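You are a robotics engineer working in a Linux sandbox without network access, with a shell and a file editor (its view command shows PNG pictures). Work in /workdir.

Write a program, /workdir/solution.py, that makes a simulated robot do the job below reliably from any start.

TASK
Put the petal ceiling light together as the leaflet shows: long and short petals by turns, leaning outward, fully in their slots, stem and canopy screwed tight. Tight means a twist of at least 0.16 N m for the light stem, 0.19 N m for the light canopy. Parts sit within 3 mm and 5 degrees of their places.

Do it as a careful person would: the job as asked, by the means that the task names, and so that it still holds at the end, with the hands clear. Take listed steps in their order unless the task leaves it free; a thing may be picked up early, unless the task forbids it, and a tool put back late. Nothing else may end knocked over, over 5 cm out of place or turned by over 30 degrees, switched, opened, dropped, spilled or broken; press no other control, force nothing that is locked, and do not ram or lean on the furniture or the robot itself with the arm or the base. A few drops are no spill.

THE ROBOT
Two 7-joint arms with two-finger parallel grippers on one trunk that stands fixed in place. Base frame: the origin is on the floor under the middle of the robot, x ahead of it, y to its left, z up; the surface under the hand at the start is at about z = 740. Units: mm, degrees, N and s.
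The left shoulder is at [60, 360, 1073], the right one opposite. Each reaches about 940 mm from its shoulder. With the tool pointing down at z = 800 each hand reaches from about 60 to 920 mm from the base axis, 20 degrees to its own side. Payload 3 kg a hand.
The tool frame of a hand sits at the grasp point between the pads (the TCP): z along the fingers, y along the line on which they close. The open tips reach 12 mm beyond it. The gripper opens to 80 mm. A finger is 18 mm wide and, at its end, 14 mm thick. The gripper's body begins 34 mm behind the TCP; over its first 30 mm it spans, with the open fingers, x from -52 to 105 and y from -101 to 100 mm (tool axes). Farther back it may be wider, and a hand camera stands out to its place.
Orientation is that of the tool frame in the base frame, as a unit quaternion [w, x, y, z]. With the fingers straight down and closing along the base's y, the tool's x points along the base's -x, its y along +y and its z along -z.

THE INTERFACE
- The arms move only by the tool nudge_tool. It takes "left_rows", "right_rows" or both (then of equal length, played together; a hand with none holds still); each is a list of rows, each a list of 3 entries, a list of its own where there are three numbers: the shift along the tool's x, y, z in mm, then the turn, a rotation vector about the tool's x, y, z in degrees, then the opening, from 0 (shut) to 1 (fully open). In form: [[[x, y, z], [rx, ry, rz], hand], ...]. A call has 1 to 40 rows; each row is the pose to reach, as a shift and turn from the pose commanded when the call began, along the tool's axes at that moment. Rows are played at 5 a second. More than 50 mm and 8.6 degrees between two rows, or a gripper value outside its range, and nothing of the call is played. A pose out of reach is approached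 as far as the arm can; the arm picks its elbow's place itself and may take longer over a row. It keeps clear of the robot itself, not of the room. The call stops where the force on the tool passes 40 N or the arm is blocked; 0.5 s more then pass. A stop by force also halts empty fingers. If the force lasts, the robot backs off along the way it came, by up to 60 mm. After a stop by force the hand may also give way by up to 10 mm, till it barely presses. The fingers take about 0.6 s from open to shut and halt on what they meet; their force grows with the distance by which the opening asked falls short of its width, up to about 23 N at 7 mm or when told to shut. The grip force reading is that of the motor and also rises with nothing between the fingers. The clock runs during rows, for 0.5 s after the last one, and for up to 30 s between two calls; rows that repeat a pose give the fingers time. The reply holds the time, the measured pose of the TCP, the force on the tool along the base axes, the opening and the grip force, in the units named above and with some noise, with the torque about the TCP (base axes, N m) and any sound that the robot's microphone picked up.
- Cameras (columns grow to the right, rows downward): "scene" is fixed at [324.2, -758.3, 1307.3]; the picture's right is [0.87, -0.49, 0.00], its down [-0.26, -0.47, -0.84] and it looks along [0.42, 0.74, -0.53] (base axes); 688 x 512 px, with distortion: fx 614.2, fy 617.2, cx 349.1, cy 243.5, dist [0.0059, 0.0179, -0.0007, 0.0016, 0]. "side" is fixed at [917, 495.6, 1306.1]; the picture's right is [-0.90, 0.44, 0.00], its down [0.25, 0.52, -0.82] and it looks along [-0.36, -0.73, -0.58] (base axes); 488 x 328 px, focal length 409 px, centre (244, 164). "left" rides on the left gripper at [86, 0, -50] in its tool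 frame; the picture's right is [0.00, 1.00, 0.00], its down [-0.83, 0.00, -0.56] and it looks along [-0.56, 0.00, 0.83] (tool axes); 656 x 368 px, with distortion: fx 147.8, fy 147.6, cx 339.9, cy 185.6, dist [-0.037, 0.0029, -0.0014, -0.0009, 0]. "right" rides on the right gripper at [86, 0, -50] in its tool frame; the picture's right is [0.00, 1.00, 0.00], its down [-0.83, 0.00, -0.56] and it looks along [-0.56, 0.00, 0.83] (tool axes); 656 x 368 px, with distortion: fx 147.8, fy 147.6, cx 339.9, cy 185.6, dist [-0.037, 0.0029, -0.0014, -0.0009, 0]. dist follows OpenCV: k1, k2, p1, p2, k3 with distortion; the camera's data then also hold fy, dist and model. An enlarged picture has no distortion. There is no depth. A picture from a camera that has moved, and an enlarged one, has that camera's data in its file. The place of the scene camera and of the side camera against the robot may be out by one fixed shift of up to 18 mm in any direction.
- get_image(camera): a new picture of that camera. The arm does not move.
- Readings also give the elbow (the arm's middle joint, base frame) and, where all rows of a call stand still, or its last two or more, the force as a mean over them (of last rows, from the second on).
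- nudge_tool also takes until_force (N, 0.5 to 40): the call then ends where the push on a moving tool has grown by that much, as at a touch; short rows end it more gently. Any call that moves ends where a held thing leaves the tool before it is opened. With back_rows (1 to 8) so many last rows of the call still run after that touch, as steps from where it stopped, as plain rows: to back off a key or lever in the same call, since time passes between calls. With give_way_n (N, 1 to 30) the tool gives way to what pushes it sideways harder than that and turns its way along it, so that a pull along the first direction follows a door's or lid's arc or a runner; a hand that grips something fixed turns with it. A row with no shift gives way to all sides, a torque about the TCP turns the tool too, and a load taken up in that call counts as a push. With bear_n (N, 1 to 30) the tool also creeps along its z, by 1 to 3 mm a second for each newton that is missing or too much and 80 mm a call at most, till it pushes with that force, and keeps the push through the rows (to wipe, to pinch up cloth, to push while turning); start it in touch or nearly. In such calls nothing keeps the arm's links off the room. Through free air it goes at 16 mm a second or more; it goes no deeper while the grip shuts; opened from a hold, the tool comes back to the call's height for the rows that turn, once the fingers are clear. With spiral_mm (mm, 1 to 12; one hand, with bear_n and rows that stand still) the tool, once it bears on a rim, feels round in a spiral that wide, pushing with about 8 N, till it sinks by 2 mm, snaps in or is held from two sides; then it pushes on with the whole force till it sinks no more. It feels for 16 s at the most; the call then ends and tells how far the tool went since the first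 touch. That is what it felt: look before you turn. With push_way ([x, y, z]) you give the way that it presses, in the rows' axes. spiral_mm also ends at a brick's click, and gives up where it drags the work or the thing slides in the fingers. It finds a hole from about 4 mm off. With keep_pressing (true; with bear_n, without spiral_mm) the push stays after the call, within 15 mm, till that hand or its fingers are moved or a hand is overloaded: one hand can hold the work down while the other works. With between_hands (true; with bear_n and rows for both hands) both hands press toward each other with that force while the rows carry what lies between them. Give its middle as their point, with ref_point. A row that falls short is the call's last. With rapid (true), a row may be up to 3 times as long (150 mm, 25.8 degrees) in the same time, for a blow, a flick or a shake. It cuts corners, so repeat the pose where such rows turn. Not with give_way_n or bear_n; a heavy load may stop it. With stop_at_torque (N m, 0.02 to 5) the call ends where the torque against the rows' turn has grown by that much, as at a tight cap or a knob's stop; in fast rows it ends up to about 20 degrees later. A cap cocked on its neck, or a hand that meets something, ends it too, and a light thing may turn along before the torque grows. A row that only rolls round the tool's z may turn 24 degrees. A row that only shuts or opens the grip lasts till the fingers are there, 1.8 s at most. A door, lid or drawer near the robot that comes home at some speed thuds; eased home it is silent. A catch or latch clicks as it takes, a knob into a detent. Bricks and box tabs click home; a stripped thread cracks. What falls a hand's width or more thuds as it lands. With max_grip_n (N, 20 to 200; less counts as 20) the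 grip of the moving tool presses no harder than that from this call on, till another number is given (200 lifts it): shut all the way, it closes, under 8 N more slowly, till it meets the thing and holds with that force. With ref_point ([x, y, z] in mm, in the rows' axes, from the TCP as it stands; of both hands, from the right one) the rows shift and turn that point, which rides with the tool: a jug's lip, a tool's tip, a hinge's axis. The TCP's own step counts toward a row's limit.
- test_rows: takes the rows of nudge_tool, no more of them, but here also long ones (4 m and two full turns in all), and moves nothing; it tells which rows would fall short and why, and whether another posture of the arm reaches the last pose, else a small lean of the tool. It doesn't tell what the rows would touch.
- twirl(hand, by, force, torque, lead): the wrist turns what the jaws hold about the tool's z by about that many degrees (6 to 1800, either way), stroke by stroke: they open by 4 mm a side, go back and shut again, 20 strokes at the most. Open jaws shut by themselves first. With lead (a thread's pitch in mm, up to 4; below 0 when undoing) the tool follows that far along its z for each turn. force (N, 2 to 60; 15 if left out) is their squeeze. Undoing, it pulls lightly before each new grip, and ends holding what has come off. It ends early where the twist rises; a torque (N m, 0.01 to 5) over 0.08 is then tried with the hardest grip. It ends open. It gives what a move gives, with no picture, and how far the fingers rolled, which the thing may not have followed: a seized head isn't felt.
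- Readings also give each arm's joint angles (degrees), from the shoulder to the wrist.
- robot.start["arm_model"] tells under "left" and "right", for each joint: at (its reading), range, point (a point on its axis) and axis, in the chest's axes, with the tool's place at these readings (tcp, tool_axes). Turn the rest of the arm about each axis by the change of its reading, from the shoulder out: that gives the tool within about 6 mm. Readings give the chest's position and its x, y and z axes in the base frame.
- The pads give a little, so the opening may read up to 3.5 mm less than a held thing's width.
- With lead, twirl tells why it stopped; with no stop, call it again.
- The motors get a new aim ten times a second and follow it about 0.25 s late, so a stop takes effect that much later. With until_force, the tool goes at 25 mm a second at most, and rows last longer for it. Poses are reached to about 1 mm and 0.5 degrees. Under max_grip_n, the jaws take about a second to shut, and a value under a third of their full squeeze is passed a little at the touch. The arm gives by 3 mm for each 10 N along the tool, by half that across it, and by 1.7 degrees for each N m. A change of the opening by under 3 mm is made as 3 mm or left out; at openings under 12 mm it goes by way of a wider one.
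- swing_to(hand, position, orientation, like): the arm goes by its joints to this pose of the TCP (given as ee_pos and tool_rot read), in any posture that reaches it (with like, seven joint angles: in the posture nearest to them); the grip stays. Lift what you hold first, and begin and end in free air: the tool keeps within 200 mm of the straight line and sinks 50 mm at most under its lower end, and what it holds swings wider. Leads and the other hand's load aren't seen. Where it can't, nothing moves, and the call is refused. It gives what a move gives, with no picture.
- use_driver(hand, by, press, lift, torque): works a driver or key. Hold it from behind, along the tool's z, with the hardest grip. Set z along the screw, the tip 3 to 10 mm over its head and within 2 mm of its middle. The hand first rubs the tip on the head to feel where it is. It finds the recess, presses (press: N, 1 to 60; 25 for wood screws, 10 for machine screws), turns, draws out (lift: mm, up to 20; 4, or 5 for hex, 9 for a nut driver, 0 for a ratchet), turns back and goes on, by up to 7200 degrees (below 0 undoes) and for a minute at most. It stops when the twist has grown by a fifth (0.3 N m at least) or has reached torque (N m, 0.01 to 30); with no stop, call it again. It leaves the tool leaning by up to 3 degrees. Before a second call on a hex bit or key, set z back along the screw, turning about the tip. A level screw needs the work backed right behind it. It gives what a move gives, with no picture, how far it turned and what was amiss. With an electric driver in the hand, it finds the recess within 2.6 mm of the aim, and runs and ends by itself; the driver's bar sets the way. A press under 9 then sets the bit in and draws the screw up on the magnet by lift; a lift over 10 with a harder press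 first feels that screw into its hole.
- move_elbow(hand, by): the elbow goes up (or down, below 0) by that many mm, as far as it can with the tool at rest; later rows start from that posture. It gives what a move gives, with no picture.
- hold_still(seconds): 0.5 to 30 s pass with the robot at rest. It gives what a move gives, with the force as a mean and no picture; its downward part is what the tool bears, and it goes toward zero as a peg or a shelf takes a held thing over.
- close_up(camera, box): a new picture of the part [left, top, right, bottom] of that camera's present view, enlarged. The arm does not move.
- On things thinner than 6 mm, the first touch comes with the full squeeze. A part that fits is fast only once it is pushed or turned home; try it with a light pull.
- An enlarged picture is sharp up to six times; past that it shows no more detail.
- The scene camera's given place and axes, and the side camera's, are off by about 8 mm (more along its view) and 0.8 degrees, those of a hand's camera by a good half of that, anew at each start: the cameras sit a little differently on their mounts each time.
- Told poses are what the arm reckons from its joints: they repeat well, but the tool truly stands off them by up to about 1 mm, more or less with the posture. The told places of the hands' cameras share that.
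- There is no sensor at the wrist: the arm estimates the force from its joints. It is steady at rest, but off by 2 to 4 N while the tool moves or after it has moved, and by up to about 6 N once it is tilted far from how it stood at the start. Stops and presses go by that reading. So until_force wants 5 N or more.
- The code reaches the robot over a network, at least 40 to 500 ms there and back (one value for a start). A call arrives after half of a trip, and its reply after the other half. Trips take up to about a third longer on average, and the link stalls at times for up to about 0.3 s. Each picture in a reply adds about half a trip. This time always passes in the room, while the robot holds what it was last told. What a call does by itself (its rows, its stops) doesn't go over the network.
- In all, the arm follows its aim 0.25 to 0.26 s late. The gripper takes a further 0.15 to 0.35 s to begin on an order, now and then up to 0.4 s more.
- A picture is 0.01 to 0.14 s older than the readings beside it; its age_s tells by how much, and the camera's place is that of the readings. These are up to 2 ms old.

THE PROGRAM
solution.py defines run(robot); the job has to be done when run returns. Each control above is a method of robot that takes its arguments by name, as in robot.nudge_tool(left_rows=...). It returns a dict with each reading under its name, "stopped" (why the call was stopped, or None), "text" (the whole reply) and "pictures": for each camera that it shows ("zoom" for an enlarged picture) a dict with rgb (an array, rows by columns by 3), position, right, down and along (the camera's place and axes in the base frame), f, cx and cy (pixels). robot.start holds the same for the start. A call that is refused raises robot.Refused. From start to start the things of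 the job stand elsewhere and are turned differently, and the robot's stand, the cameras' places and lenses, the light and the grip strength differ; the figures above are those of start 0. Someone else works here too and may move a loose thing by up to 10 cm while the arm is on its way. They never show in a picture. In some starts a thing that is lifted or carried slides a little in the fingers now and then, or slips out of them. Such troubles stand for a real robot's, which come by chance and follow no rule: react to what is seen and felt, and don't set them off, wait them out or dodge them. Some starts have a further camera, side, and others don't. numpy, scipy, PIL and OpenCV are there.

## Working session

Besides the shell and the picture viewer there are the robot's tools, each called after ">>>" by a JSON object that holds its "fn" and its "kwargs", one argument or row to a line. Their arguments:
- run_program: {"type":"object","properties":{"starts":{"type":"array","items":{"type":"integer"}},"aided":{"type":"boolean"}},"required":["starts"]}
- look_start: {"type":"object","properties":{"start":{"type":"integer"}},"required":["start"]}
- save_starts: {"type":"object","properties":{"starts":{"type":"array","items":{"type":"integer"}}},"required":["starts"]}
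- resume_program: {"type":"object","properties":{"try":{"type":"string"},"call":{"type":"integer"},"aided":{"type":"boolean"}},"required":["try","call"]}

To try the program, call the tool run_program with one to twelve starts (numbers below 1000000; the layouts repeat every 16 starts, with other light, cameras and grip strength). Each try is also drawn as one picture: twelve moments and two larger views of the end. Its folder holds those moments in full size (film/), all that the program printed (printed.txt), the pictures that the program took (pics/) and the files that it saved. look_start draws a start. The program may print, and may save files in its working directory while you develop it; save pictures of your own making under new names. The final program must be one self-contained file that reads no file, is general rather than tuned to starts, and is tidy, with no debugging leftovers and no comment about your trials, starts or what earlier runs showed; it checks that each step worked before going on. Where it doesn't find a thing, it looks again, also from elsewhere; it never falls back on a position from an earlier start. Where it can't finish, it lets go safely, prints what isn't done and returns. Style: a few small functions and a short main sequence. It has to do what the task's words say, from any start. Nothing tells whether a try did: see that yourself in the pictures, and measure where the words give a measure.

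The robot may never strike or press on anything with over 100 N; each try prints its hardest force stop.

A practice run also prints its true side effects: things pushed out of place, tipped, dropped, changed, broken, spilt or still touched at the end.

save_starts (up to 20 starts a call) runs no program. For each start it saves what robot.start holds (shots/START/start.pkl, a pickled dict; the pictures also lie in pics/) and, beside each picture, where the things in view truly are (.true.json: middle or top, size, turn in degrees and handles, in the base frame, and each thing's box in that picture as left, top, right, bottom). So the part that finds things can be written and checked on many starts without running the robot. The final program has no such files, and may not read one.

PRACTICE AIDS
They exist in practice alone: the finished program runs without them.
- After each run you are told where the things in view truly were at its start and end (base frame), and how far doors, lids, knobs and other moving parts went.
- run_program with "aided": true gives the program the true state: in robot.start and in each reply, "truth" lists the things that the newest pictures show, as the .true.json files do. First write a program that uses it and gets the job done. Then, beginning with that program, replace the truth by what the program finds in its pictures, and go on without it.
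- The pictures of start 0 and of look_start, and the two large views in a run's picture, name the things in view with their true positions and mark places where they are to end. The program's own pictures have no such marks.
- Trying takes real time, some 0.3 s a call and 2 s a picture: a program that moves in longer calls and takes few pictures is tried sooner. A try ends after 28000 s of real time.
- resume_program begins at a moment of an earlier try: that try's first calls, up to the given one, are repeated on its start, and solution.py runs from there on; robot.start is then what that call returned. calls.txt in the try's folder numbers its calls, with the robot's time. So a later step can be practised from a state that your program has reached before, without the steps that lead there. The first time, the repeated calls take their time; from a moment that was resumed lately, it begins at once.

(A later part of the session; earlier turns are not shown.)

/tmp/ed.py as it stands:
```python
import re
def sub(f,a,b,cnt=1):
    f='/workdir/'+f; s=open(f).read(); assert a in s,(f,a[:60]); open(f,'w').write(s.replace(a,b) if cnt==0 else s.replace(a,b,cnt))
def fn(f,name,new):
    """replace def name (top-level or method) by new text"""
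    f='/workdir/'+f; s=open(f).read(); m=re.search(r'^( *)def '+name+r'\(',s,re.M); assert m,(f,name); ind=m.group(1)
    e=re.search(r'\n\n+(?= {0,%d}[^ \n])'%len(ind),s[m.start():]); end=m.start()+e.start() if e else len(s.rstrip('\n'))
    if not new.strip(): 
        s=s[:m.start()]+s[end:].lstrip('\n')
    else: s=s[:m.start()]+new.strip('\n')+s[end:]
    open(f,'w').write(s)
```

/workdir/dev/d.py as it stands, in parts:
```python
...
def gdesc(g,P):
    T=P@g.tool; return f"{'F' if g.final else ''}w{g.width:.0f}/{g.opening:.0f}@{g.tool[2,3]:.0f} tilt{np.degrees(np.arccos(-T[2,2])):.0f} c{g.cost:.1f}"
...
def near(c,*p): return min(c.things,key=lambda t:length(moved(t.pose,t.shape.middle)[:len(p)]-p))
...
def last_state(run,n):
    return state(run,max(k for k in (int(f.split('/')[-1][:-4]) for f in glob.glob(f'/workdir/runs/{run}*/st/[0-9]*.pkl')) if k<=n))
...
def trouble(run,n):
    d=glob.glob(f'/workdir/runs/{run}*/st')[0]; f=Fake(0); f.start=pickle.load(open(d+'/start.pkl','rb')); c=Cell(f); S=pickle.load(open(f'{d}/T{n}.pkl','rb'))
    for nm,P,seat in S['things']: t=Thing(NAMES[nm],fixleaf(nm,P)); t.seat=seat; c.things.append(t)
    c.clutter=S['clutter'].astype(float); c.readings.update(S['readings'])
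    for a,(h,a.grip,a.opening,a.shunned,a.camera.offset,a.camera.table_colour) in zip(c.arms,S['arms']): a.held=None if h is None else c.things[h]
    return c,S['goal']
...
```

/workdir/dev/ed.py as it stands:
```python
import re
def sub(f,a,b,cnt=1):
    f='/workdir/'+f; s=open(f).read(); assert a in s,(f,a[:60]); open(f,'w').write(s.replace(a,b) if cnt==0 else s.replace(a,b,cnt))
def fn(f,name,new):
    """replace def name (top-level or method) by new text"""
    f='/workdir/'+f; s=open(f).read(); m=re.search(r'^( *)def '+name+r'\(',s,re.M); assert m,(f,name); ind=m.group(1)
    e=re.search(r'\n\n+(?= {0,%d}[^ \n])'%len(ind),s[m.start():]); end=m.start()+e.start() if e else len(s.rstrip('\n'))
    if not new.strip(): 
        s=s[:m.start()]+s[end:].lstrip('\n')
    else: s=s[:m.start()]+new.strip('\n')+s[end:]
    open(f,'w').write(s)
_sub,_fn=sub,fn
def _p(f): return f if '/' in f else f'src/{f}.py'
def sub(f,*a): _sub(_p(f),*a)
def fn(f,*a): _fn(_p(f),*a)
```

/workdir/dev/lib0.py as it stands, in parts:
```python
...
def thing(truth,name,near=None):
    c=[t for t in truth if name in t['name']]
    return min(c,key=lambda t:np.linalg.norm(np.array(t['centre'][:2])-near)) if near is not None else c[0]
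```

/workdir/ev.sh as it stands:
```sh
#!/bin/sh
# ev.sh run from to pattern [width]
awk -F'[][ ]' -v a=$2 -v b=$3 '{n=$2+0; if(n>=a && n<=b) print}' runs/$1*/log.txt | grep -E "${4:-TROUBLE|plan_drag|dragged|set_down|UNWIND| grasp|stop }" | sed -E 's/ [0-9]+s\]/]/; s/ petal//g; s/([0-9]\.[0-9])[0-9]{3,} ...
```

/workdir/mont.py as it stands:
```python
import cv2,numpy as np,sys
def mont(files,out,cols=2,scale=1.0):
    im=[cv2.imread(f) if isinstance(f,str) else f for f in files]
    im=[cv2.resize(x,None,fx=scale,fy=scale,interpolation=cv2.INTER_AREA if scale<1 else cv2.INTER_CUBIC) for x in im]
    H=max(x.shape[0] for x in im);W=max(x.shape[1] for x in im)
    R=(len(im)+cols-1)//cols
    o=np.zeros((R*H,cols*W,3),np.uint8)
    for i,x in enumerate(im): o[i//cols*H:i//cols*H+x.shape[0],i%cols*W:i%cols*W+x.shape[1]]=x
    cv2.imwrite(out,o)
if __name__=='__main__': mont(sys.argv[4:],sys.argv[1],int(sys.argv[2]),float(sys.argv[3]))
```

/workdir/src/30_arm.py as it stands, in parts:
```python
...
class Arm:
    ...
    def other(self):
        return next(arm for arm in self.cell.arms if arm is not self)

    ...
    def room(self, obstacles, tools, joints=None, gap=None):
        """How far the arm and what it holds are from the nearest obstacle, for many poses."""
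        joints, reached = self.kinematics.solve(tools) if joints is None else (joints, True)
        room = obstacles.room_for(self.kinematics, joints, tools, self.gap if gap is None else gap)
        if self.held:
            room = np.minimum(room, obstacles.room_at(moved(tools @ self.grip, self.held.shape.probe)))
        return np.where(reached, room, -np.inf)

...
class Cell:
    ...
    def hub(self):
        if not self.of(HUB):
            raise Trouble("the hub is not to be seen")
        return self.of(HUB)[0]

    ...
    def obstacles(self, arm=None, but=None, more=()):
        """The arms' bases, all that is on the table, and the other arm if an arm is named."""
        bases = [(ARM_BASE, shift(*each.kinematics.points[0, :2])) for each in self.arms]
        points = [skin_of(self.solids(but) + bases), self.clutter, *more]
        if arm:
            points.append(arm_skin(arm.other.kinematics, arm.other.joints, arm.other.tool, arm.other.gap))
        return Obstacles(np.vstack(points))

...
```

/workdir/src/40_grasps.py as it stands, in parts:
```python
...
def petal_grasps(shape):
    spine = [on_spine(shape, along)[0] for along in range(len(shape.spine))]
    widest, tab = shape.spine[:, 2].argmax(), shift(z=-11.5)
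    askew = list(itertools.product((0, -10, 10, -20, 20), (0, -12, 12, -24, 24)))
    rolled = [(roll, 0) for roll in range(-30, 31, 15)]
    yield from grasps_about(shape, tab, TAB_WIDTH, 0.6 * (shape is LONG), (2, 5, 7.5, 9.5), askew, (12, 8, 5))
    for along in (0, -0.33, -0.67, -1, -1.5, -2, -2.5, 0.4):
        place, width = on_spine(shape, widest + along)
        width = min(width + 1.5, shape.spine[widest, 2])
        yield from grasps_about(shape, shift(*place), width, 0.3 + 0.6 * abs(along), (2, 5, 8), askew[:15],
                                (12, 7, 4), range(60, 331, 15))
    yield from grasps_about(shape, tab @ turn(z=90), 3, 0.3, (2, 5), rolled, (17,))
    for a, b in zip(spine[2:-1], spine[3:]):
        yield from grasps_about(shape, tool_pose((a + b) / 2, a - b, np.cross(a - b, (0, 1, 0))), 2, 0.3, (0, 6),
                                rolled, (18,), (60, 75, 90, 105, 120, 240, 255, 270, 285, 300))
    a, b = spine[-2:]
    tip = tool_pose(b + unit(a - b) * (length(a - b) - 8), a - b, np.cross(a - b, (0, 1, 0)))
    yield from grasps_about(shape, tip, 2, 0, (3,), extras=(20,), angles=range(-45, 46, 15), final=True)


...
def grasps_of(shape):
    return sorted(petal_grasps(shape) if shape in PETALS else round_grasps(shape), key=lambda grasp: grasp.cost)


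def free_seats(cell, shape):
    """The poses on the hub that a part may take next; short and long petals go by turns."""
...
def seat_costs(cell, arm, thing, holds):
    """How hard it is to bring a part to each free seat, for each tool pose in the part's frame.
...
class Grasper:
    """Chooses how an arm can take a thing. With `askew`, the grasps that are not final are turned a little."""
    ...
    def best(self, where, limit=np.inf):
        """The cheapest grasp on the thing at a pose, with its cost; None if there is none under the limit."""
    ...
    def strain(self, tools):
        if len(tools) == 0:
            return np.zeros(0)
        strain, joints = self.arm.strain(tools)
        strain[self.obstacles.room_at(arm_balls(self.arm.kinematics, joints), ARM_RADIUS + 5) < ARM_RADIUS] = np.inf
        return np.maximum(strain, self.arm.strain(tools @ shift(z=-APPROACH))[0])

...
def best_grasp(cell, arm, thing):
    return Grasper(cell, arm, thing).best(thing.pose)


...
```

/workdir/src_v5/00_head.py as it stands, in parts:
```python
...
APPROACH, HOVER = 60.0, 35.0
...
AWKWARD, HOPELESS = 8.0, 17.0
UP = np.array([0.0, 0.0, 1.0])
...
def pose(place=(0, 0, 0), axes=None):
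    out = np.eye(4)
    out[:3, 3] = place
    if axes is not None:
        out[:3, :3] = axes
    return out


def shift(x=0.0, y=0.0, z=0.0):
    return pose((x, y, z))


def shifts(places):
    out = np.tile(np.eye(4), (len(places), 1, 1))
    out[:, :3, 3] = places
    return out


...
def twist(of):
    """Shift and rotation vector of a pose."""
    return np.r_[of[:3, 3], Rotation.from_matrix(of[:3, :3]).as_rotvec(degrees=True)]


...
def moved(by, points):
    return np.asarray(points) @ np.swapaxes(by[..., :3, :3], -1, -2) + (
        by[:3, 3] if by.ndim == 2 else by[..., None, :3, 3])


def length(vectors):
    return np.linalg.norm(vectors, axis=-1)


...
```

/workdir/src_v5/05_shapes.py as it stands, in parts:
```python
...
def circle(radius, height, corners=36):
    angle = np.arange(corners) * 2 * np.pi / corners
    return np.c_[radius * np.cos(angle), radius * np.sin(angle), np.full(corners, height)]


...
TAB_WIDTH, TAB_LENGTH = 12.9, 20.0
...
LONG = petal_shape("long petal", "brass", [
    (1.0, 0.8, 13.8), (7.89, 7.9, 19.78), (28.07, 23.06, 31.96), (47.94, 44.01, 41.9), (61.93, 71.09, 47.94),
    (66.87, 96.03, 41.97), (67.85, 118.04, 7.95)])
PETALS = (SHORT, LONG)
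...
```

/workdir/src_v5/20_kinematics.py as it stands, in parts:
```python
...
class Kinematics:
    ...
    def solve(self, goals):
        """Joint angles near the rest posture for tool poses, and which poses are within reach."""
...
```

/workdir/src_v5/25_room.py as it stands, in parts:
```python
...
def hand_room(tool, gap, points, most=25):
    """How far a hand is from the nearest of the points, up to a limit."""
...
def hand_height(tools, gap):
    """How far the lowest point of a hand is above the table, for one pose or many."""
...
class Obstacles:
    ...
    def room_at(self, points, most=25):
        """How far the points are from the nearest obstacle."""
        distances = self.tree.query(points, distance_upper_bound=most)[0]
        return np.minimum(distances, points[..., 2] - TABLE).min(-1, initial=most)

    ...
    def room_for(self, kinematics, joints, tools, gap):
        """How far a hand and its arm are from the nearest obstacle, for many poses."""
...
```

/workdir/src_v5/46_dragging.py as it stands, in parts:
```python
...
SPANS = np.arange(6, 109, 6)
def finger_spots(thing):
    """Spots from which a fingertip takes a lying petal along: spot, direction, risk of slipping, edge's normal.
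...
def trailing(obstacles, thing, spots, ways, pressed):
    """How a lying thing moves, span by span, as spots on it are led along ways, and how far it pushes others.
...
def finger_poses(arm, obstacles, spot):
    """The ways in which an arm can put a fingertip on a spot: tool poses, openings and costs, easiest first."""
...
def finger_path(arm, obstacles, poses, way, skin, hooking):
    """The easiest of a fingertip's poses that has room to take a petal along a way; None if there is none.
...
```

```bash
cd /workdir/dev && cat > t35.py <<'EOF'
from d import *
c=last_state('036_start175',895); th=near(c,561,-400)
print(twist(c.hub.pose),[twist(c.hub.pose@s).round() for s in free_seats(c,LONG)])
for t in c.things:
    if t.seat is None: print(t.shape.name,twist(t.pose).round())
G=[g for g in grasps_of(LONG) if g.final]
for a in c.arms:
    print(a.name,seat_costs(c,a,th,[g.tool for g in G]).min(1))
    for g in G:
        T=(c.hub.pose@free_seats(c,LONG)[0]@g.tool)[None]; s,j=a.strain(T); ob=c.obstacles(but=th,more=[a.other.skin_at_rest])
        print('  ',T[0,:3,2],T[0,:3,0],s,[ob.room_for(a.kinematics,j,shift(z=u)@T,22).round(1) for u in(0,51)],j[0].round())
seat=c.hub.pose@free_seats(c,LONG)[0]; blade=LONG.probe[LONG.probe[:,2]>25]; print('blade',ob.room_at(moved(seat,blade)))
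EOF
python3 t35.py
```

```text
[675.68  32.14 740.01   0.    -0.    52.57] [array([713.,  19., 770.,   0.,   0., -19.])]
hub [676.  32. 740.   0.  -0.  53.]
rack [ 685.  175.  740.    0.   -0. -180.]
board [792. -30. 740.   0.   0.  89.]
leaflet [845. -30. 740.  -0.   0.   0.]
leaflet [843. 500. 740.   0.  -0.   0.]
stem [ 701. -420.  739.    0.   -0.  -60.]
canopy [767. -99. 747.   1.   2.   0.]
rack [ 587. -221.  740.    0.    0.  176.]
long petal [ 550. -458.  741. -100.  -83.  -58.]
right [ inf  inf  inf  inf  inf 0.88  inf  inf  inf 1.22  inf  inf 0.7  2.13]
   [-0.04  0.01 -1.  ] [0.33 0.94 0.  ] [inf] [array([25.]), array([25.])] [ 24.  72.   5.  34.  -3.  79. 136.]
   [-0.04  0.01 -1.  ] [-0.33 -0.94 -0.  ] [inf] [array([25.]), array([25.])] [ 24.  72.   5.  34.  -3.  79. -44.]
   [-0.13 -0.23 -0.96] [ 0.31  0.91 -0.26] [inf] [array([-62.8]), array([-62.8])] [ 29.  89.  -5.  34.  -5. 116. 132.]
   [-0.13 -0.23 -0.96] [-0.31 -0.91  0.26] [inf] [array([-62.8]), array([-62.8])] [ 29.  89.  -5.  34.  -5. 116. -48.]
   [ 0.05  0.26 -0.96] [0.33 0.91 0.26] [inf] [array([25.]), array([25.])] [ 17.  56.  11.  64.   5.  52. 130.]
   [ 0.05  0.26 -0.96] [-0.33 -0.91 -0.26] [0.59] [array([25.]), array([25.])] [ 17.  56.  11.  64.   5.  52. -50.]
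   [-0.2  -0.46 -0.87] [ 0.27  0.82 -0.5 ] [inf] [array([22.9]), array([25.])] [  -7.   89. -113.   34.  -84.  171.  -35.]
   [-0.2  -0.46 -0.87] [-0.27 -0.82  0.5 ] [inf] [array([22.9]), array([25.])] [  -7.   89. -113.   34.  -84.  171.  145.]
   [ 0.13  0.48 -0.87] [0.31 0.81 0.5 ] [inf] [array([25.]), array([25.])] [ 10.  53.  18.  76.  17.  36. 117.]
   [ 0.13  0.48 -0.87] [-0.31 -0.81 -0.5 ] [0.2] [array([25.]), array([25.])] [ 10.  53.  18.  76.  17.  36. -63.]
   [-0.26 -0.66 -0.71] [ 0.21  0.68 -0.71] [inf] [array([17.]), array([25.])] [   1.   89. -154.   34. -150.  163. -146.]
   [-0.26 -0.66 -0.71] [-0.21 -0.68  0.71] [inf] [array([16.3]), array([25.])] [   1.   89. -154.   34. -150.  163.   34.]
   [ 0.21  0.68 -0.71] [0.26 0.66 0.71] [0.63] [array([15.2]), array([25.])] [ 2. 54. 29. 82. 35. 26. 96.]
   [ 0.21  0.68 -0.71] [-0.26 -0.66 -0.71] [0.29] [array([17.8]), array([25.])] [  2.  54.  29.  82.  35.  26. -84.]
left [ inf  inf  inf  inf  inf  inf 3.93 2.84  inf  inf  inf  inf  inf  inf]
   [-0.04  0.01 -1.  ] [0.33 0.94 0.  ] [inf] [array([25.]), array([25.])] [ 26.  76.   3.  34.  -3.  83. -82.]
   [-0.04  0.01 -1.  ] [-0.33 -0.94 -0.  ] [inf] [array([25.]), array([25.])] [26. 76.  3. 34. -3. 83. 98.]
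   [-0.13 -0.23 -0.96] [ 0.31  0.91 -0.26] [inf] [array([25.]), array([25.])] [ 20.  72.  11.  34.   4.  78. -87.]
   [-0.13 -0.23 -0.96] [-0.31 -0.91  0.26] [inf] [array([25.]), array([25.])] [20. 72. 11. 34.  4. 78. 93.]
   [ 0.05  0.26 -0.96] [0.33 0.91 0.26] [inf] [array([25.]), array([25.])] [ 33.  66.  -5.  40. -10.  81. -76.]
   [ 0.05  0.26 -0.96] [-0.33 -0.91 -0.26] [inf] [array([25.]), array([25.])] [ 33.  66.  -5.  40. -10.  81. 104.]
   [-0.2  -0.46 -0.87] [ 0.27  0.82 -0.5 ] [2.84] [array([22.9]), array([25.])] [ 14.  72.  18.  36.  13.  76. -93.]
   [-0.2  -0.46 -0.87] [-0.27 -0.82  0.5 ] [2.84] [array([22.9]), array([25.])] [14. 72. 18. 36. 13. 76. 87.]
   [ 0.13  0.48 -0.87] [0.31 0.81 0.5 ] [inf] [array([25.]), array([25.])] [ 39.  75. -15.  34. -15.  92. -72.]
   [ 0.13  0.48 -0.87] [-0.31 -0.81 -0.5 ] [inf] [array([25.]), array([25.])] [ 39.  75. -15.  34. -15.  92. 108.]
   [-0.26 -0.66 -0.71] [ 0.21  0.68 -0.71] [inf] [array([17.]), array([25.])] [  9.  77.  25.  34.  21.  78. -98.]
   [-0.26 -0.66 -0.71] [-0.21 -0.68  0.71] [inf] [array([16.3]), array([25.])] [ 9. 77. 25. 34. 21. 78. 82.]
   [ 0.21  0.68 -0.71] [0.26 0.66 0.71] [inf] [array([-43.7]), array([-43.7])] [ 41.  89. -27.  34. -19. 105. -71.]
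   [ 0.21  0.68 -0.71] [-0.26 -0.66 -0.71] [inf] [array([-43.7]), array([-43.7])] [ 41.  89. -27.  34. -19. 105. 109.]
blade 12.41849362661564
```

```bash
cd /workdir/dev && cat > t28.py <<'EOF'
from d import *
run,n=sys.argv[1],int(sys.argv[2]); xy=(int(sys.argv[3]),int(sys.argv[4]))
cell,_=trouble(run,n); thing=near(cell,*xy); arm=cell.arms[1]
graspers, skin = [Grasper(cell, each, thing) for each in cell.arms], moved(thing.pose, thing.shape.skin)
obstacles=graspers[0].obstacles
spots, ways, slips, normals = map(np.array, zip(*finger_spots(thing)))
moves, pushes = trailing(obstacles, thing, spots, ways, slips > 0)
hooked = np.einsum("nsij,nj,ni->ns", moves[:, 1:, :3, :3], normals, ways) > 0.45
possible = np.logical_and.accumulate((hooked | (slips[:, None] > 0)) & (pushes < 6), 1)
poses_at = functools.cache(lambda spot: finger_poses(arm, obstacles, spot))
for s in np.unique(spots,axis=0):
    N=(spots==s).all(1).nonzero()[0]; P=poses_at(tuple(s))
    if not len(P[0]): continue
    print(s.round(),len(P[0]),'ways',len(N),'possible',possible[N,0].sum())
    for n in N:
        r=[]
        for k in (0,2,4,6,9,13):
            if not possible[n,k]: r.append(f'x{pushes[n,k]:.0f}'); break
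            p=finger_path(arm, obstacles, P, SPANS[k]*ways[n], skin, not slips[n])
            if not p: r.append('nopath'); break
            r.append(f'{SPANS[k]}:c{p[2]:.1f}/p{pushes[n,k]:.0f}/a{graspers[1].best(moves[n,k+1]@thing.pose,HOPELESS)[0]:.0f}')
        if len(r)>1: print('    ',ways[n][:2],round(slips[n],1),*r)
pts=obstacles.near(thing.pose[:3,3],260); pts=pts[pts[:,2]<800]
im=np.full((700,700,3),255,np.uint8); f=lambda p:(int(350-(p[1]-260)*2),int(350-(p[0]-880)*2))
for p in pts[np.argsort(pts[:,2])]: cv2.circle(im,f(p),2,(int(255-(p[2]-740)*4),100,int((p[2]-740)*4)),-1)
for p in skin: cv2.circle(im,f(p),1,(0,160,0),-1)
cv2.imwrite('../v/m.png',im)
EOF
python3 t28.py 036_start170 472 936 260 | cut -c1-200 | head -60
```

```text
[882. 295. 742.] 4 ways 7 possible 7
[883. 289. 742.] 6 ways 8 possible 8
[884. 287. 742.] 7 ways 8 possible 8
[892. 265. 742.] 22 ways 7 possible 7
[893. 276. 746.] 26 ways 8 possible 8
[894. 295. 755.] 8 ways 10 possible 10
[897. 289. 756.] 7 ways 13 possible 13
[898. 269. 746.] 23 ways 8 possible 8
[900. 284. 758.] 18 ways 12 possible 11
     [ 0.5  -0.87] 1.7 6:c2.3/p0/a17 nopath
     [ 0.71 -0.71] 0.2 6:c2.3/p0/a17 nopath
[904. 261. 746.] 21 ways 8 possible 8
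[905. 251. 742.] 22 ways 7 possible 7
[906. 277. 759.] 34 ways 12 possible 10
[911. 270. 760.] 42 ways 12 possible 10
[916. 243. 742.] 8 ways 7 possible 7
[919. 279. 746.] 1 ways 8 possible 8
[920. 241. 742.] 6 ways 7 possible 7
[922. 249. 746.] 13 ways 8 possible 8
[928. 256. 759.] 31 ways 11 possible 11
[932. 245. 746.] 2 ways 8 possible 8
[935. 264. 746.] 1 ways 8 possible 8
[938. 252. 757.] 11 ways 11 possible 11
```

View /workdir/v/m.png

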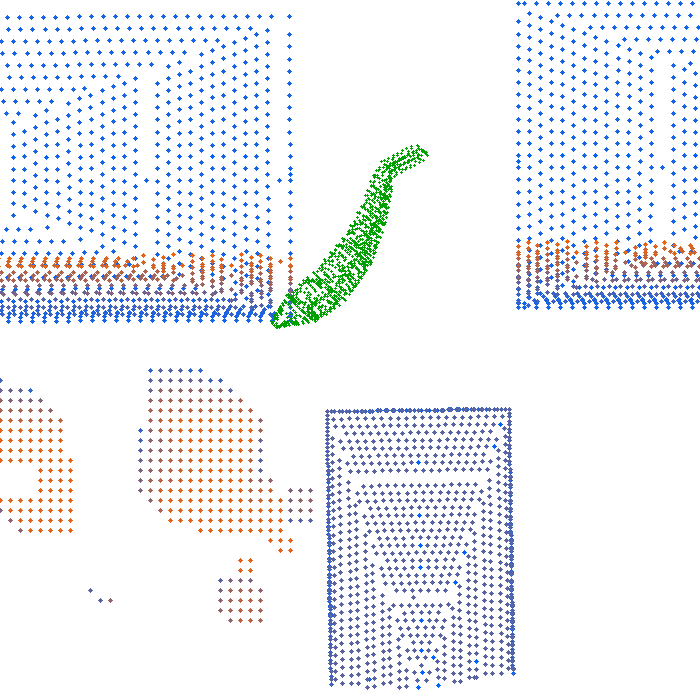

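```bash
cd /workdir/dev && cat > t36.py <<'EOF'
from d import *
cell,_=trouble('036_start170',472); thing=near(cell,936,260); arm=cell.arms[1]
skin=moved(thing.pose, thing.shape.skin); obstacles=cell.obstacles(but=thing)
spots, ways, slips, normals = map(np.array, zip(*finger_spots(thing)))
for s in [(906,277,759),(911,270,760),(928,256,759),(900,284,758),(892,265,742)]:
    n=length(spots-s).argmin(); s=spots[n]; tools,op,costs=finger_poses(arm,obstacles,s)
    N=(spots==s).all(1).nonzero()[0]; print(s.round(),[tuple(ways[n][:2].round(1).tolist()) for n in N])
    pts=obstacles.near(s,300)
    for k in range(0,len(tools),max(1,len(tools)//7)):
        T=tools[k]; U=shifts(np.outer((0,.5,1,2),HOVER*UP))@T
        print('   ',T[:3,2],T[:3,0].round(1),op[k],costs[k].round(1),[round(float(hand_room(u,op[k],pts))) for u in U],arm.room(obstacles,U,gap=op[k]).round(),arm.kinematics.solve(T)[0][0].round())
EOF
python3 t36.py | cut -c1-200
```

```text
[906. 277. 759.] [(1.0, 0.0), (1.0, 0.3), (0.9, 0.5), (0.7, 0.7), (0.5, 0.9), (0.3, 1.0), (0.0, 1.0), (-0.3, 1.0), (-0.5, 0.9), (0.7, -0.7), (0.9, -0.5), (1.0, -0.3)]
    [ 0.56 -0.02 -0.83] [0.8 0.1 0.6] 0.0 1.8 [-1, -1, 5, 18] [-6. -1.  5. 18.] [   8.   71.   -3.   61.   -3.   14. -165.]
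    [ 0.63 -0.1  -0.77] [ 0.8 -0.   0.6] 0.0 2.0 [-9, 0, 12, 18] [-9.  0. 12. 18.] [   5.   71.    3.   65.    1.    5. -179.]
    [ 0.54  0.35 -0.77] [0.8 0.2 0.6] 0.0 2.2 [-4, 3, 10, 17] [-4.  3. 10. 17.] [  18.   72.  -20.   60.  -26.   24. -125.]
    [ 0.43  0.05 -0.9 ] [-0.9 -0.2 -0.4] 0.0 2.5 [0, 5, 8, 17] [-0.  5.  8. 17.] [ 9. 75. -4. 49. -6. 31. 23.]
    [ 0.47 -0.24 -0.85] [ 0.8 -0.2  0.5] 0.0 2.8 [-6, 0, 6, 16] [-6.  0.  6. 16.] [  -0.   72.   11.   59.   10.   21. -202.]
    [ 0.36 -0.05 -0.93] [-0.9 -0.2 -0.3] 0.0 3.1 [-4, 1, 8, 15] [-4.  1.  8. 15.] [ 6. 79.  1. 41. -1. 39. 16.]
    [ 0.44 -0.21 -0.87] [ 0.9 -0.1  0.5] 80.0 3.2 [2, 7, 12, 19] [-8.  5. 12. 19.] [   4.   70.    8.   60.    7.   22. -192.]
    [ 0.36 -0.19 -0.91] [ 0.9 -0.   0.4] 80.0 3.8 [0, 4, 10, 15] [-3.  4. 10. 15.] [   5.   75.    7.   47.    5.   36. -182.]
    [ 0.28 -0.2  -0.94] [ 0.9 -0.1  0.3] 80.0 4.8 [-3, 2, 9, 16] [-3.  2.  9. 16.] [   5.   81.    7.   34.    4.   47. -184.]
[911. 270. 760.] [(1.0, 0.0), (1.0, 0.3), (0.9, 0.5), (0.7, 0.7), (0.5, 0.9), (0.3, 1.0), (0.0, 1.0), (-0.3, 1.0), (-0.5, 0.9), (-0.7, 0.7), (0.9, -0.5), (1.0, -0.3)]
    [ 0.56 -0.14 -0.81] [0.8 0.1 0.6] 0.0 2.0 [-1, 1, 2, 16] [-10.  -2.   2.  16.] [   3.   72.    6.   59.    4.   13. -178.]
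    [ 0.66 -0.07 -0.75] [ 0.8 -0.   0.7] 0.0 2.2 [-10, 1, 13, 21] [-10.  -3.   6.  21.] [   7.   72.   -1.   63.   -1.    3. -175.]
    [ 0.51 -0.17 -0.84] [ 0.8 -0.1  0.5] 0.0 2.5 [-1, 5, 9, 21] [-10.  -0.   9.  21.] [   3.   73.    7.   58.    5.   18. -191.]
    [ 0.47 -0.27 -0.84] [-0.9  0.1 -0.5] 80.0 2.8 [-2, 5, 9, 19] [-12.   0.   9.  19.] [  2.  71.  11.  59.  10.  21. -17.]
    [ 0.43  0.05 -0.9 ] [-0.9 -0.2 -0.4] 0.0 3.1 [0, 6, 11, 14] [-0.  6. 11. 14.] [ 9. 78. -3. 43. -6. 34. 23.]
    [ 0.36 -0.08 -0.93] [ 0.9 -0.1  0.4] 0.0 3.4 [-1, 4, 11, 18] [-1.  4. 11. 18.] [   6.   81.    2.   38.    0.   40. -178.]
    [ 0.39 -0.28 -0.88] [-0.9 -0.1 -0.4] 80.0 3.8 [0, 5, 9, 17] [-11.   5.   9.  17.] [ 3. 76. 10. 47.  9. 33. -3.]
[928. 256. 759.] [(1.0, 0.0), (1.0, 0.3), (0.9, 0.5), (0.7, 0.7), (0.5, 0.9), (0.3, 1.0), (0.0, 1.0), (-0.3, 1.0), (-0.5, 0.9), (-0.7, 0.7), (1.0, -0.3)]
    [ 0.63 -0.1  -0.77] [ 0.8 -0.   0.6] 0.0 3.0 [-3, 3, 10, 21] [-29. -21.  -9.  21.] [   7.   78.    2.   51.    0.   11. -176.]
    [ 0.66 -0.01 -0.75] [0.7 0.1 0.7] 0.0 3.2 [5, 13, 17, 17] [-31. -19.  -5.  17.] [  11.   79.   -6.   51.   -6.   10. -158.]
    [ 0.6   0.22 -0.77] [ 0.8 -0.1  0.6] 0.0 3.4 [-5, 1, 4, 9] [-8.  1.  4.  9.] [  15.   79.  -16.   48.  -18.   22. -148.]
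    [ 0.66  0.25 -0.71] [0.7 0.1 0.7] 80.0 3.5 [-6, -1, 7, 16] [-12.  -1.   7.  16.] [  18.   74.  -24.   62.  -20.   10. -133.]
    [ 0.54  0.18 -0.82] [ 0.8 -0.1  0.5] 0.0 3.7 [-1, 2, 5, 7] [-5.  2.  5.  7.] [  12.   81.  -12.   42.  -13.   28. -162.]
    [ 0.31  0.22 -0.93] [-0.8 -0.5 -0.4] 80.0 3.9 [-6, 5, 9, 11] [-6.  5.  9. 11.] [  9.  77.  -8.  43. -11.  44.  50.]
    [ 0.42  0.51 -0.75] [0.7 0.3 0.6] 80.0 4.2 [-2, 6, 11, 16] [-2.  6. 11. 16.] [  19.   76.  -20.   49.  -28.   42. -115.]
    [ 0.33  0.24 -0.91] [-0.9 -0.3 -0.4] 80.0 4.6 [-5, 2, 6, 11] [-5.  2.  6. 11.] [  9.  81.  -9.  35. -11.  47.  38.]
[900. 284. 758.] [(1.0, 0.0), (1.0, 0.3), (0.9, 0.5), (0.7, 0.7), (0.5, 0.9), (0.3, 1.0), (0.0, 1.0), (-0.3, 1.0), (0.5, -0.9), (0.7, -0.7), (0.9, -0.5), (1.0, -0.3)]
    [ 0.56 -0.02 -0.83] [0.8 0.1 0.6] 0.0 1.7 [-4, 3, 8, 20] [-4.  3.  8. 20.] [   8.   70.   -2.   64.   -3.   12. -165.]
    [ 0.57  0.04 -0.82] [0.8 0.1 0.6] 0.0 1.7 [-4, 3, 10, 21] [-4.  3. 10. 21.] [  11.   70.   -7.   64.   -7.   12. -159.]
    [ 0.43  0.05 -0.9 ] [-0.9 -0.2 -0.4] 0.0 2.1 [-1, 2, 7, 18] [-1.  2.  7. 18.] [ 8. 73. -4. 53. -6. 29. 23.]
    [ 0.36 -0.08 -0.93] [ 0.9 -0.1  0.4] 0.0 2.3 [2, 3, 4, 5] [2. 3. 4. 5.] [   5.   74.    2.   50.    1.   34. -180.]
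    [ 0.58  0.41 -0.7 ] [0.8 0.  0.6] 0.0 2.4 [-4, 4, 12, 20] [-4.  4. 12. 20.] [  22.   72.  -25.   63.  -33.   22. -122.]
    [ 0.39 -0.23 -0.89] [-0.9  0.1 -0.4] 80.0 2.6 [1, 4, 8, 17] [-2.  4.  8. 17.] [  3.  70.   9.  59.   8.  28. -12.]
    [ 0.34 -0.13 -0.93] [ 0.9 -0.3  0.4] 0.0 2.9 [-7, -1, 4, 15] [-7. -1.  4. 15.] [   3.   73.    5.   51.    4.   35. -198.]
    [ 0.58 -0.16 -0.8 ] [ 0.8 -0.1  0.6] 80.0 3.0 [-4, 4, 9, 20] [-4.  4.  9. 20.] [   5.   68.    6.   69.    3.    6. -189.]
    [ 0.52 -0.02 -0.85] [0.8 0.3 0.5] 80.0 3.4 [-9, 0, 1, 15] [-10.  -0.   1.  15.] [  10.   74.   -2.   53.   -4.   22. -148.]
[892. 265. 742.] [(1.0, 0.0), (1.0, 0.3), (0.9, 0.5), (0.7, 0.7), (0.5, 0.9), (0.3, 1.0), (1.0, -0.3)]
    [ 0.36 -0.08 -0.93] [ 0.9 -0.1  0.4] 0.0 2.1 [3, 10, 16, 24] [-10.   5.  16.  24.] [   6.   74.    2.   53.    0.   32. -178.]
    [ 0.47 -0.24 -0.85] [ 0.8 -0.2  0.5] 0.0 2.6 [-6, 3, 7, 19] [-6.  3.  7. 19.] [   0.   71.   11.   64.   10.   17. -202.]
    [ 0.27 -0.29 -0.92] [-0.9  0.3 -0.4] 80.0 2.7 [-3, 1, 6, 18] [-8.  1.  6. 18.] [  3.  71.  10.  56.  10.  36. -22.]
    [ 0.44 -0.21 -0.87] [ 0.9 -0.1  0.5] 80.0 3.0 [-2, 6, 15, 25] [-7.  1. 13. 25.] [   4.   70.    8.   64.    6.   19. -191.]
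    [ 0.37 -0.33 -0.87] [ 0.9 -0.1  0.4] 80.0 3.4 [-1, 5, 12, 22] [-9.  2. 12. 22.] [   1.   70.   13.   61.   13.   26. -197.]
    [ 0.28 -0.2  -0.94] [ 0.9 -0.1  0.3] 80.0 3.8 [0, 6, 12, 15] [-9.  6. 12. 15.] [   6.   76.    7.   47.    5.   40. -184.]
    [ 0.26 -0.33 -0.91] [ 0.9 -0.1  0.3] 80.0 4.0 [-3, 1, 7, 16] [-9.  1.  7. 16.] [   2.   74.   12.   51.   11.   39. -196.]
    [ 0.21 -0.33 -0.92] [ 0.9 -0.2  0.3] 80.0 4.6 [-7, -3, 5, 15] [-7. -3.  5. 15.] [   2.   77.   11.   45.   11.   46. -197.]
```

```bash
cd /workdir/dev && cat > p.py <<'EOF'
from ed import *
sub('40_grasps',"askew = list(itertools.product((0, -10, 10, -20, 20), (0, -12, 12, -24, 24)))","askew = list(itertools.product((0, -10, 10, -20, 20, -29, 29), (0, -12, 12, -24, 24)))")
EOF
python3 p.py; cat > t37.py <<'EOF'
from d import *
for run,n,xy in [('036_start175',703,(517,-334)),('036_start175',2816,(609,-359)),('036_start175',2845,(555,-373)),('036_start175',2861,(552,-399)),('036_start175',2943,(592,-387)),('036_start175',3032,(528,-339)),('034_start151',906,(439,-185)),('036_start170',333,(654,141)),('034_start147',422,(700,100)),('036_start169',720,(659,-46))]:
    c=last_state(run,n); th=min((t for t in c.things if t.shape in PETALS and t.seat is None),key=lambda t:length(moved(t.pose,t.shape.middle)[:2]-xy))
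    r=[]
    for a in c.arms:
        cost,g=best_grasp(c,a,th); r.append(f'{a.name} {cost:.1f} {g and gdesc(g,th.pose)}')
    print(run,n,th.shape.name,moved(th.pose,th.shape.middle).round(),th.pose[2,:3],r,flush=True)
EOF
python3 t37.py; cd ..; ./ev.sh 036_start169 700 900 '.' 150 | sed 's/ petal//g' | head -42
```

```text
036_start175 703 long petal [ 517. -334.  747.] [ 0.74  0.52 -0.43] ['right inf None', 'left inf None']
036_start175 2816 long petal [ 609. -359.  747.] [ 0.73 -0.53 -0.43] ['right inf None', 'left inf None']
036_start175 2845 long petal [ 555. -374.  748.] [ 0.73 -0.53 -0.43] ['right 7.4 w13/25@-14 tilt3 c2.4', 'left inf None']
036_start175 2861 long petal [ 555. -373.  748.] [ 0.74 -0.52 -0.43] ['right 7.4 w13/25@-14 tilt2 c2.4', 'left inf None']
036_start175 2943 long petal [ 574. -410.  748.] [ 0.73  0.52 -0.44] ['right 15.0 w47/59@58 tilt34 c9.7', 'left inf None']
036_start175 3032 long petal [ 528. -339.  748.] [ 0.73 -0.53 -0.44] ['right 7.4 w13/25@-14 tilt3 c2.4', 'left inf None']
034_start151 906 long petal [ 439. -185.  748.] [ 0.74 -0.52 -0.44] ['right 14.6 w13/25@-14 tilt2 c8.3', 'left 14.2 w13/25@-14 tilt2 c8.3']
036_start170 333 short petal [654. 141. 747.] [ 0.75 -0.48 -0.46] ['right inf None', 'left inf None']
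034_start147 422 short petal [592. 284. 751.] [ 0.53  0.79 -0.31] ['right inf None', 'left 7.0 w3/20@-13 tilt6 c1.7']
036_start169 720 long petal [659. -46. 745.] [ 0.74  0.52 -0.43] ['right inf None', 'left inf None']
[704] touch left [-0.1 0.3 -5.8] [-0.7, 1.1, 2.0]
[704] inserted [0.7 0.2 -0.3] 0.1 36.0
[711] locate long[608 22 818] [1.3 0.1 -1.3 0.1 2.6 0.3] s0.91
[712] locate hub [-0.1 0.1 0.1] yaw10.8 s0.94 
[712] seat [-1. 0.1 -0. ] 2.5
[712] done [('ri', 1), ('sh', 5), ('lo', 4), ('st', 0), ('ca', 0)] cpu274
[712] INSTALL long
[712] chose mount long[659 -46 745] right
[717] locate long[659 -47 748] [2.1 0.2 -1.4 0.1 -0.2 0.1] s0.91
[717] grasp w43/55@43 tilt29 c7.3 16.2
[717] plan_drag right long[659 -47 748] 16.2 [0.74, 0.51, -0.43] None
[728] touch left [-0. -0.2 -0. ] [-0.6, 3.0, 0.6]
[732] TROUBLE Trouble the long slipped from between the fingers
[732] INSTALL long
[732] chose mount long[659 -47 748] left
[743] locate long[674 -68 756] [15.6 -16.7 -12.9 -70.4 -4.5 -130.8] s0.95
[743] grasp w27/39@16 tilt9 c3.3 9.7
[743] plan_drag left long[674 -68 756] 9.7 [-0.89, 0.0, 0.46] [-4.1 15.5] open 0.0 at [681.6 -97. 742. ] [0.1 0. -1. ] swing 4.0
[750] touch left [-0. 0.3 -0.7] [1.9, 1.0, 0.2]
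[758] locate long[668 -61 757] [-0. 0. -0. -0. -0. -0.] s0.94
[758] dragged [-6.1 6.3 0.3] [-0. 0. 13.] s0.94
[758] done [('ri', 1), ('sh', 5), ('lo', 4), ('st', 0), ('ca', 0)] cpu441
[760] INSTALL long
[760] chose mount long[668 -61 757] left
[765] locate long[668 -61 756] [0.3 0. 0.1 0. 0.1 0.1] s0.94
[765] grasp w13/25@-9 tilt3 c1.6 7.9
[774] touch left [-0.1 -0.4 0.5] [0.6, 1.2, 0.1]
[775] closed left 12.5 [0.1, 0.4, -0.3]
[779] held left 0 False [0. -0. -0. -0. 0. 0.] s0.49 gap11.9
[779] meet Fw2/22@107 tilt38 c0.0 [567.1 251.8 874.4] giver [-0.5 -0.4 -0.8] taker [-0.1 0.6 -0.8]
[783] held left 0 True [7.8 7.9 -4.3 -6.3 7.8 7.3] s0.60 gap11.9
[790] held left 2 False [0. -0. 0. 0. -0. -0.] s0.28 gap2.6
[790] TROUBLE Trouble the long is not seen in the left hand
[793] meet Fw2/22@107 tilt40 c0.0 [463.5 251.3 879.8] giver [-0.2 -0.6 -0.8] taker [-0.3 0.6 -0.8]
[796] held left 0 False [-0. 0. 0. 0. 0. 0.] s0.22 gap2.6
[803] held left 2 False [0. -0. 0. 0. 0. 0.] s0.22 gap2.6
[803] TROUBLE Trouble the long is not seen in the left hand
[806] meet Fw2/22@107 tilt41 c0.0 [474.8 -145.9 941. ] giver [-0.3 -0.5 -0.8] taker [-0.2 0.6 -0.8]
[810] held left 0 False [0. 0. -0. 0. -0. 0.] s0.25 gap2.6
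[816] held left 2 False [-0. -0. 0. 0. -0. -0.] s0.23 gap2.6
[816] TROUBLE Trouble the long is not seen in the left hand
[817] meet Fw2/22@107 tilt41 c0.0 [554.8 254.1 1001. ] giver [-0.3 -0.5 -0.8] taker [-0.2 0.6 -0.8]
```

```bash
cd /workdir/dev && cat > t38.py <<'EOF'
from d import *
for run,n,xy in [('036_start175',703,(517,-334)),('036_start175',2816,(609,-359)),('036_start175',2943,(592,-387)),('034_start151',906,(439,-185)),('036_start170',333,(654,141)),('036_start169',720,(659,-46))]:
    c=last_state(run,n); th=min((t for t in c.things if t.shape in PETALS and t.seat is None),key=lambda t:length(moved(t.pose,t.shape.middle)[:2]-xy))
    print(run,n,'lowest',moved(th.pose,th.shape.vertices)[:,2].min().round(1),'tab',moved(th.pose,(0,0,-11.5)).round(1))
    ob=c.obstacles(but=th); R=[]
    for g in grasps_of(th.shape):
        T=th.pose@g.tool
        if g.width==TAB_WIDTH and T[2,2]<-.93:
            h=hand_height(T,g.opening)
            if h>-.5: R.append((g.cost,h,g,T))
    print('  ',len(R))
    for cost,h,g,T in R[:6]:
        pts=ob.near(T[:3,3],300); print('   ',gdesc(g,th.pose),f'h{h:.1f} room{hand_room(T,g.opening,pts):.1f} own{hand_room(T,g.opening,moved(th.pose,th.shape.skin)):.1f}',[a.strain(T[None])[0].round(1) for a in c.arms])
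EOF
python3 t38.py
```

```text
036_start175 703 lowest 738.5 tab [ 586.5 -337.9  748. ]
   30
    w13/25@-14 tilt2 c2.4 h-0.0 room5.3 own3.2 [array([0.1]), array([inf])]
    w13/25@-14 tilt2 c2.4 h-0.0 room5.3 own3.2 [array([0.2]), array([inf])]
    w13/21@-14 tilt2 c3.1 h0.1 room5.9 own1.3 [array([0.1]), array([inf])]
    w13/21@-14 tilt2 c3.1 h0.1 room5.9 own1.3 [array([0.2]), array([inf])]
    w13/18@-14 tilt2 c4.5 h0.1 room5.9 own0.2 [array([0.1]), array([inf])]
    w13/18@-14 tilt2 c4.5 h0.1 room5.9 own0.2 [array([0.2]), array([inf])]
036_start175 2816 lowest 738.8 tab [ 662.8 -403.   748.4]
   30
    w13/25@-14 tilt3 c2.4 h-0.2 room-22.4 own3.2 [array([0.1]), array([inf])]
    w13/25@-14 tilt3 c2.4 h-0.2 room-22.4 own3.2 [array([0.1]), array([inf])]
    w13/21@-14 tilt3 c3.1 h-0.1 room-22.4 own1.3 [array([0.1]), array([inf])]
    w13/21@-14 tilt3 c3.1 h-0.1 room-22.4 own1.3 [array([0.1]), array([inf])]
    w13/18@-14 tilt3 c4.5 h-0.0 room-22.4 own0.2 [array([0.1]), array([inf])]
    w13/18@-14 tilt3 c4.5 h-0.0 room-22.4 own0.2 [array([0.1]), array([inf])]
036_start175 2943 lowest 739.8 tab [ 639.6 -431.7  749.7]
   102
    w13/25@-15 tilt11 c2.3 h-0.2 room-5.4 own3.7 [array([0.1]), array([inf])]
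    w13/25@-15 tilt11 c2.3 h-0.2 room-5.4 own3.7 [array([0.7]), array([inf])]
    w13/25@-14 tilt2 c2.4 h1.5 room-7.7 own3.2 [array([0.1]), array([inf])]
    w13/25@-14 tilt2 c2.4 h1.5 room-7.7 own3.2 [array([0.1]), array([inf])]
    w13/25@-15 tilt13 c2.4 h-0.5 room-27.7 own1.6 [array([0.1]), array([inf])]
    w13/25@-15 tilt13 c2.4 h-0.5 room-27.7 own1.6 [array([0.3]), array([inf])]
034_start151 906 lowest 739.7 tab [ 423.3 -116.9  749.5]
   96
    w13/25@-15 tilt11 c2.3 h-0.2 room10.7 own3.7 [array([1.2]), array([0.2])]
    w13/25@-15 tilt11 c2.3 h-0.2 room10.7 own3.7 [array([inf]), array([0.2])]
    w13/25@-14 tilt2 c2.4 h1.5 room-0.0 own3.2 [array([0.5]), array([0.6])]
    w13/25@-14 tilt2 c2.4 h1.5 room-0.0 own3.2 [array([inf]), array([0.2])]
    w13/21@-15 tilt11 c2.7 h0.1 room10.7 own1.9 [array([1.2]), array([0.2])]
    w13/21@-15 tilt11 c2.7 h0.1 room10.7 own1.9 [array([inf]), array([0.2])]
036_start170 333 lowest 738.5 tab [696.6 166.3 748. ]
   62
    w13/25@-14 tilt1 c1.8 h0.6 room-4.0 own3.1 [array([inf]), array([0.1])]
    w13/25@-14 tilt1 c1.8 h0.6 room-4.0 own3.1 [array([inf]), array([0.1])]
    w13/21@-15 tilt9 c2.1 h-0.4 room-3.7 own1.9 [array([inf]), array([0.1])]
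    w13/21@-15 tilt9 c2.1 h-0.4 room-3.7 own1.9 [array([inf]), array([0.1])]
    w13/21@-14 tilt1 c2.5 h0.7 room-4.0 own1.3 [array([inf]), array([0.1])]
    w13/21@-14 tilt1 c2.5 h0.7 room-4.0 own1.3 [array([inf]), array([0.1])]
036_start169 720 lowest 736.8 tab [719.8 -13.7 746.3]
   0
```

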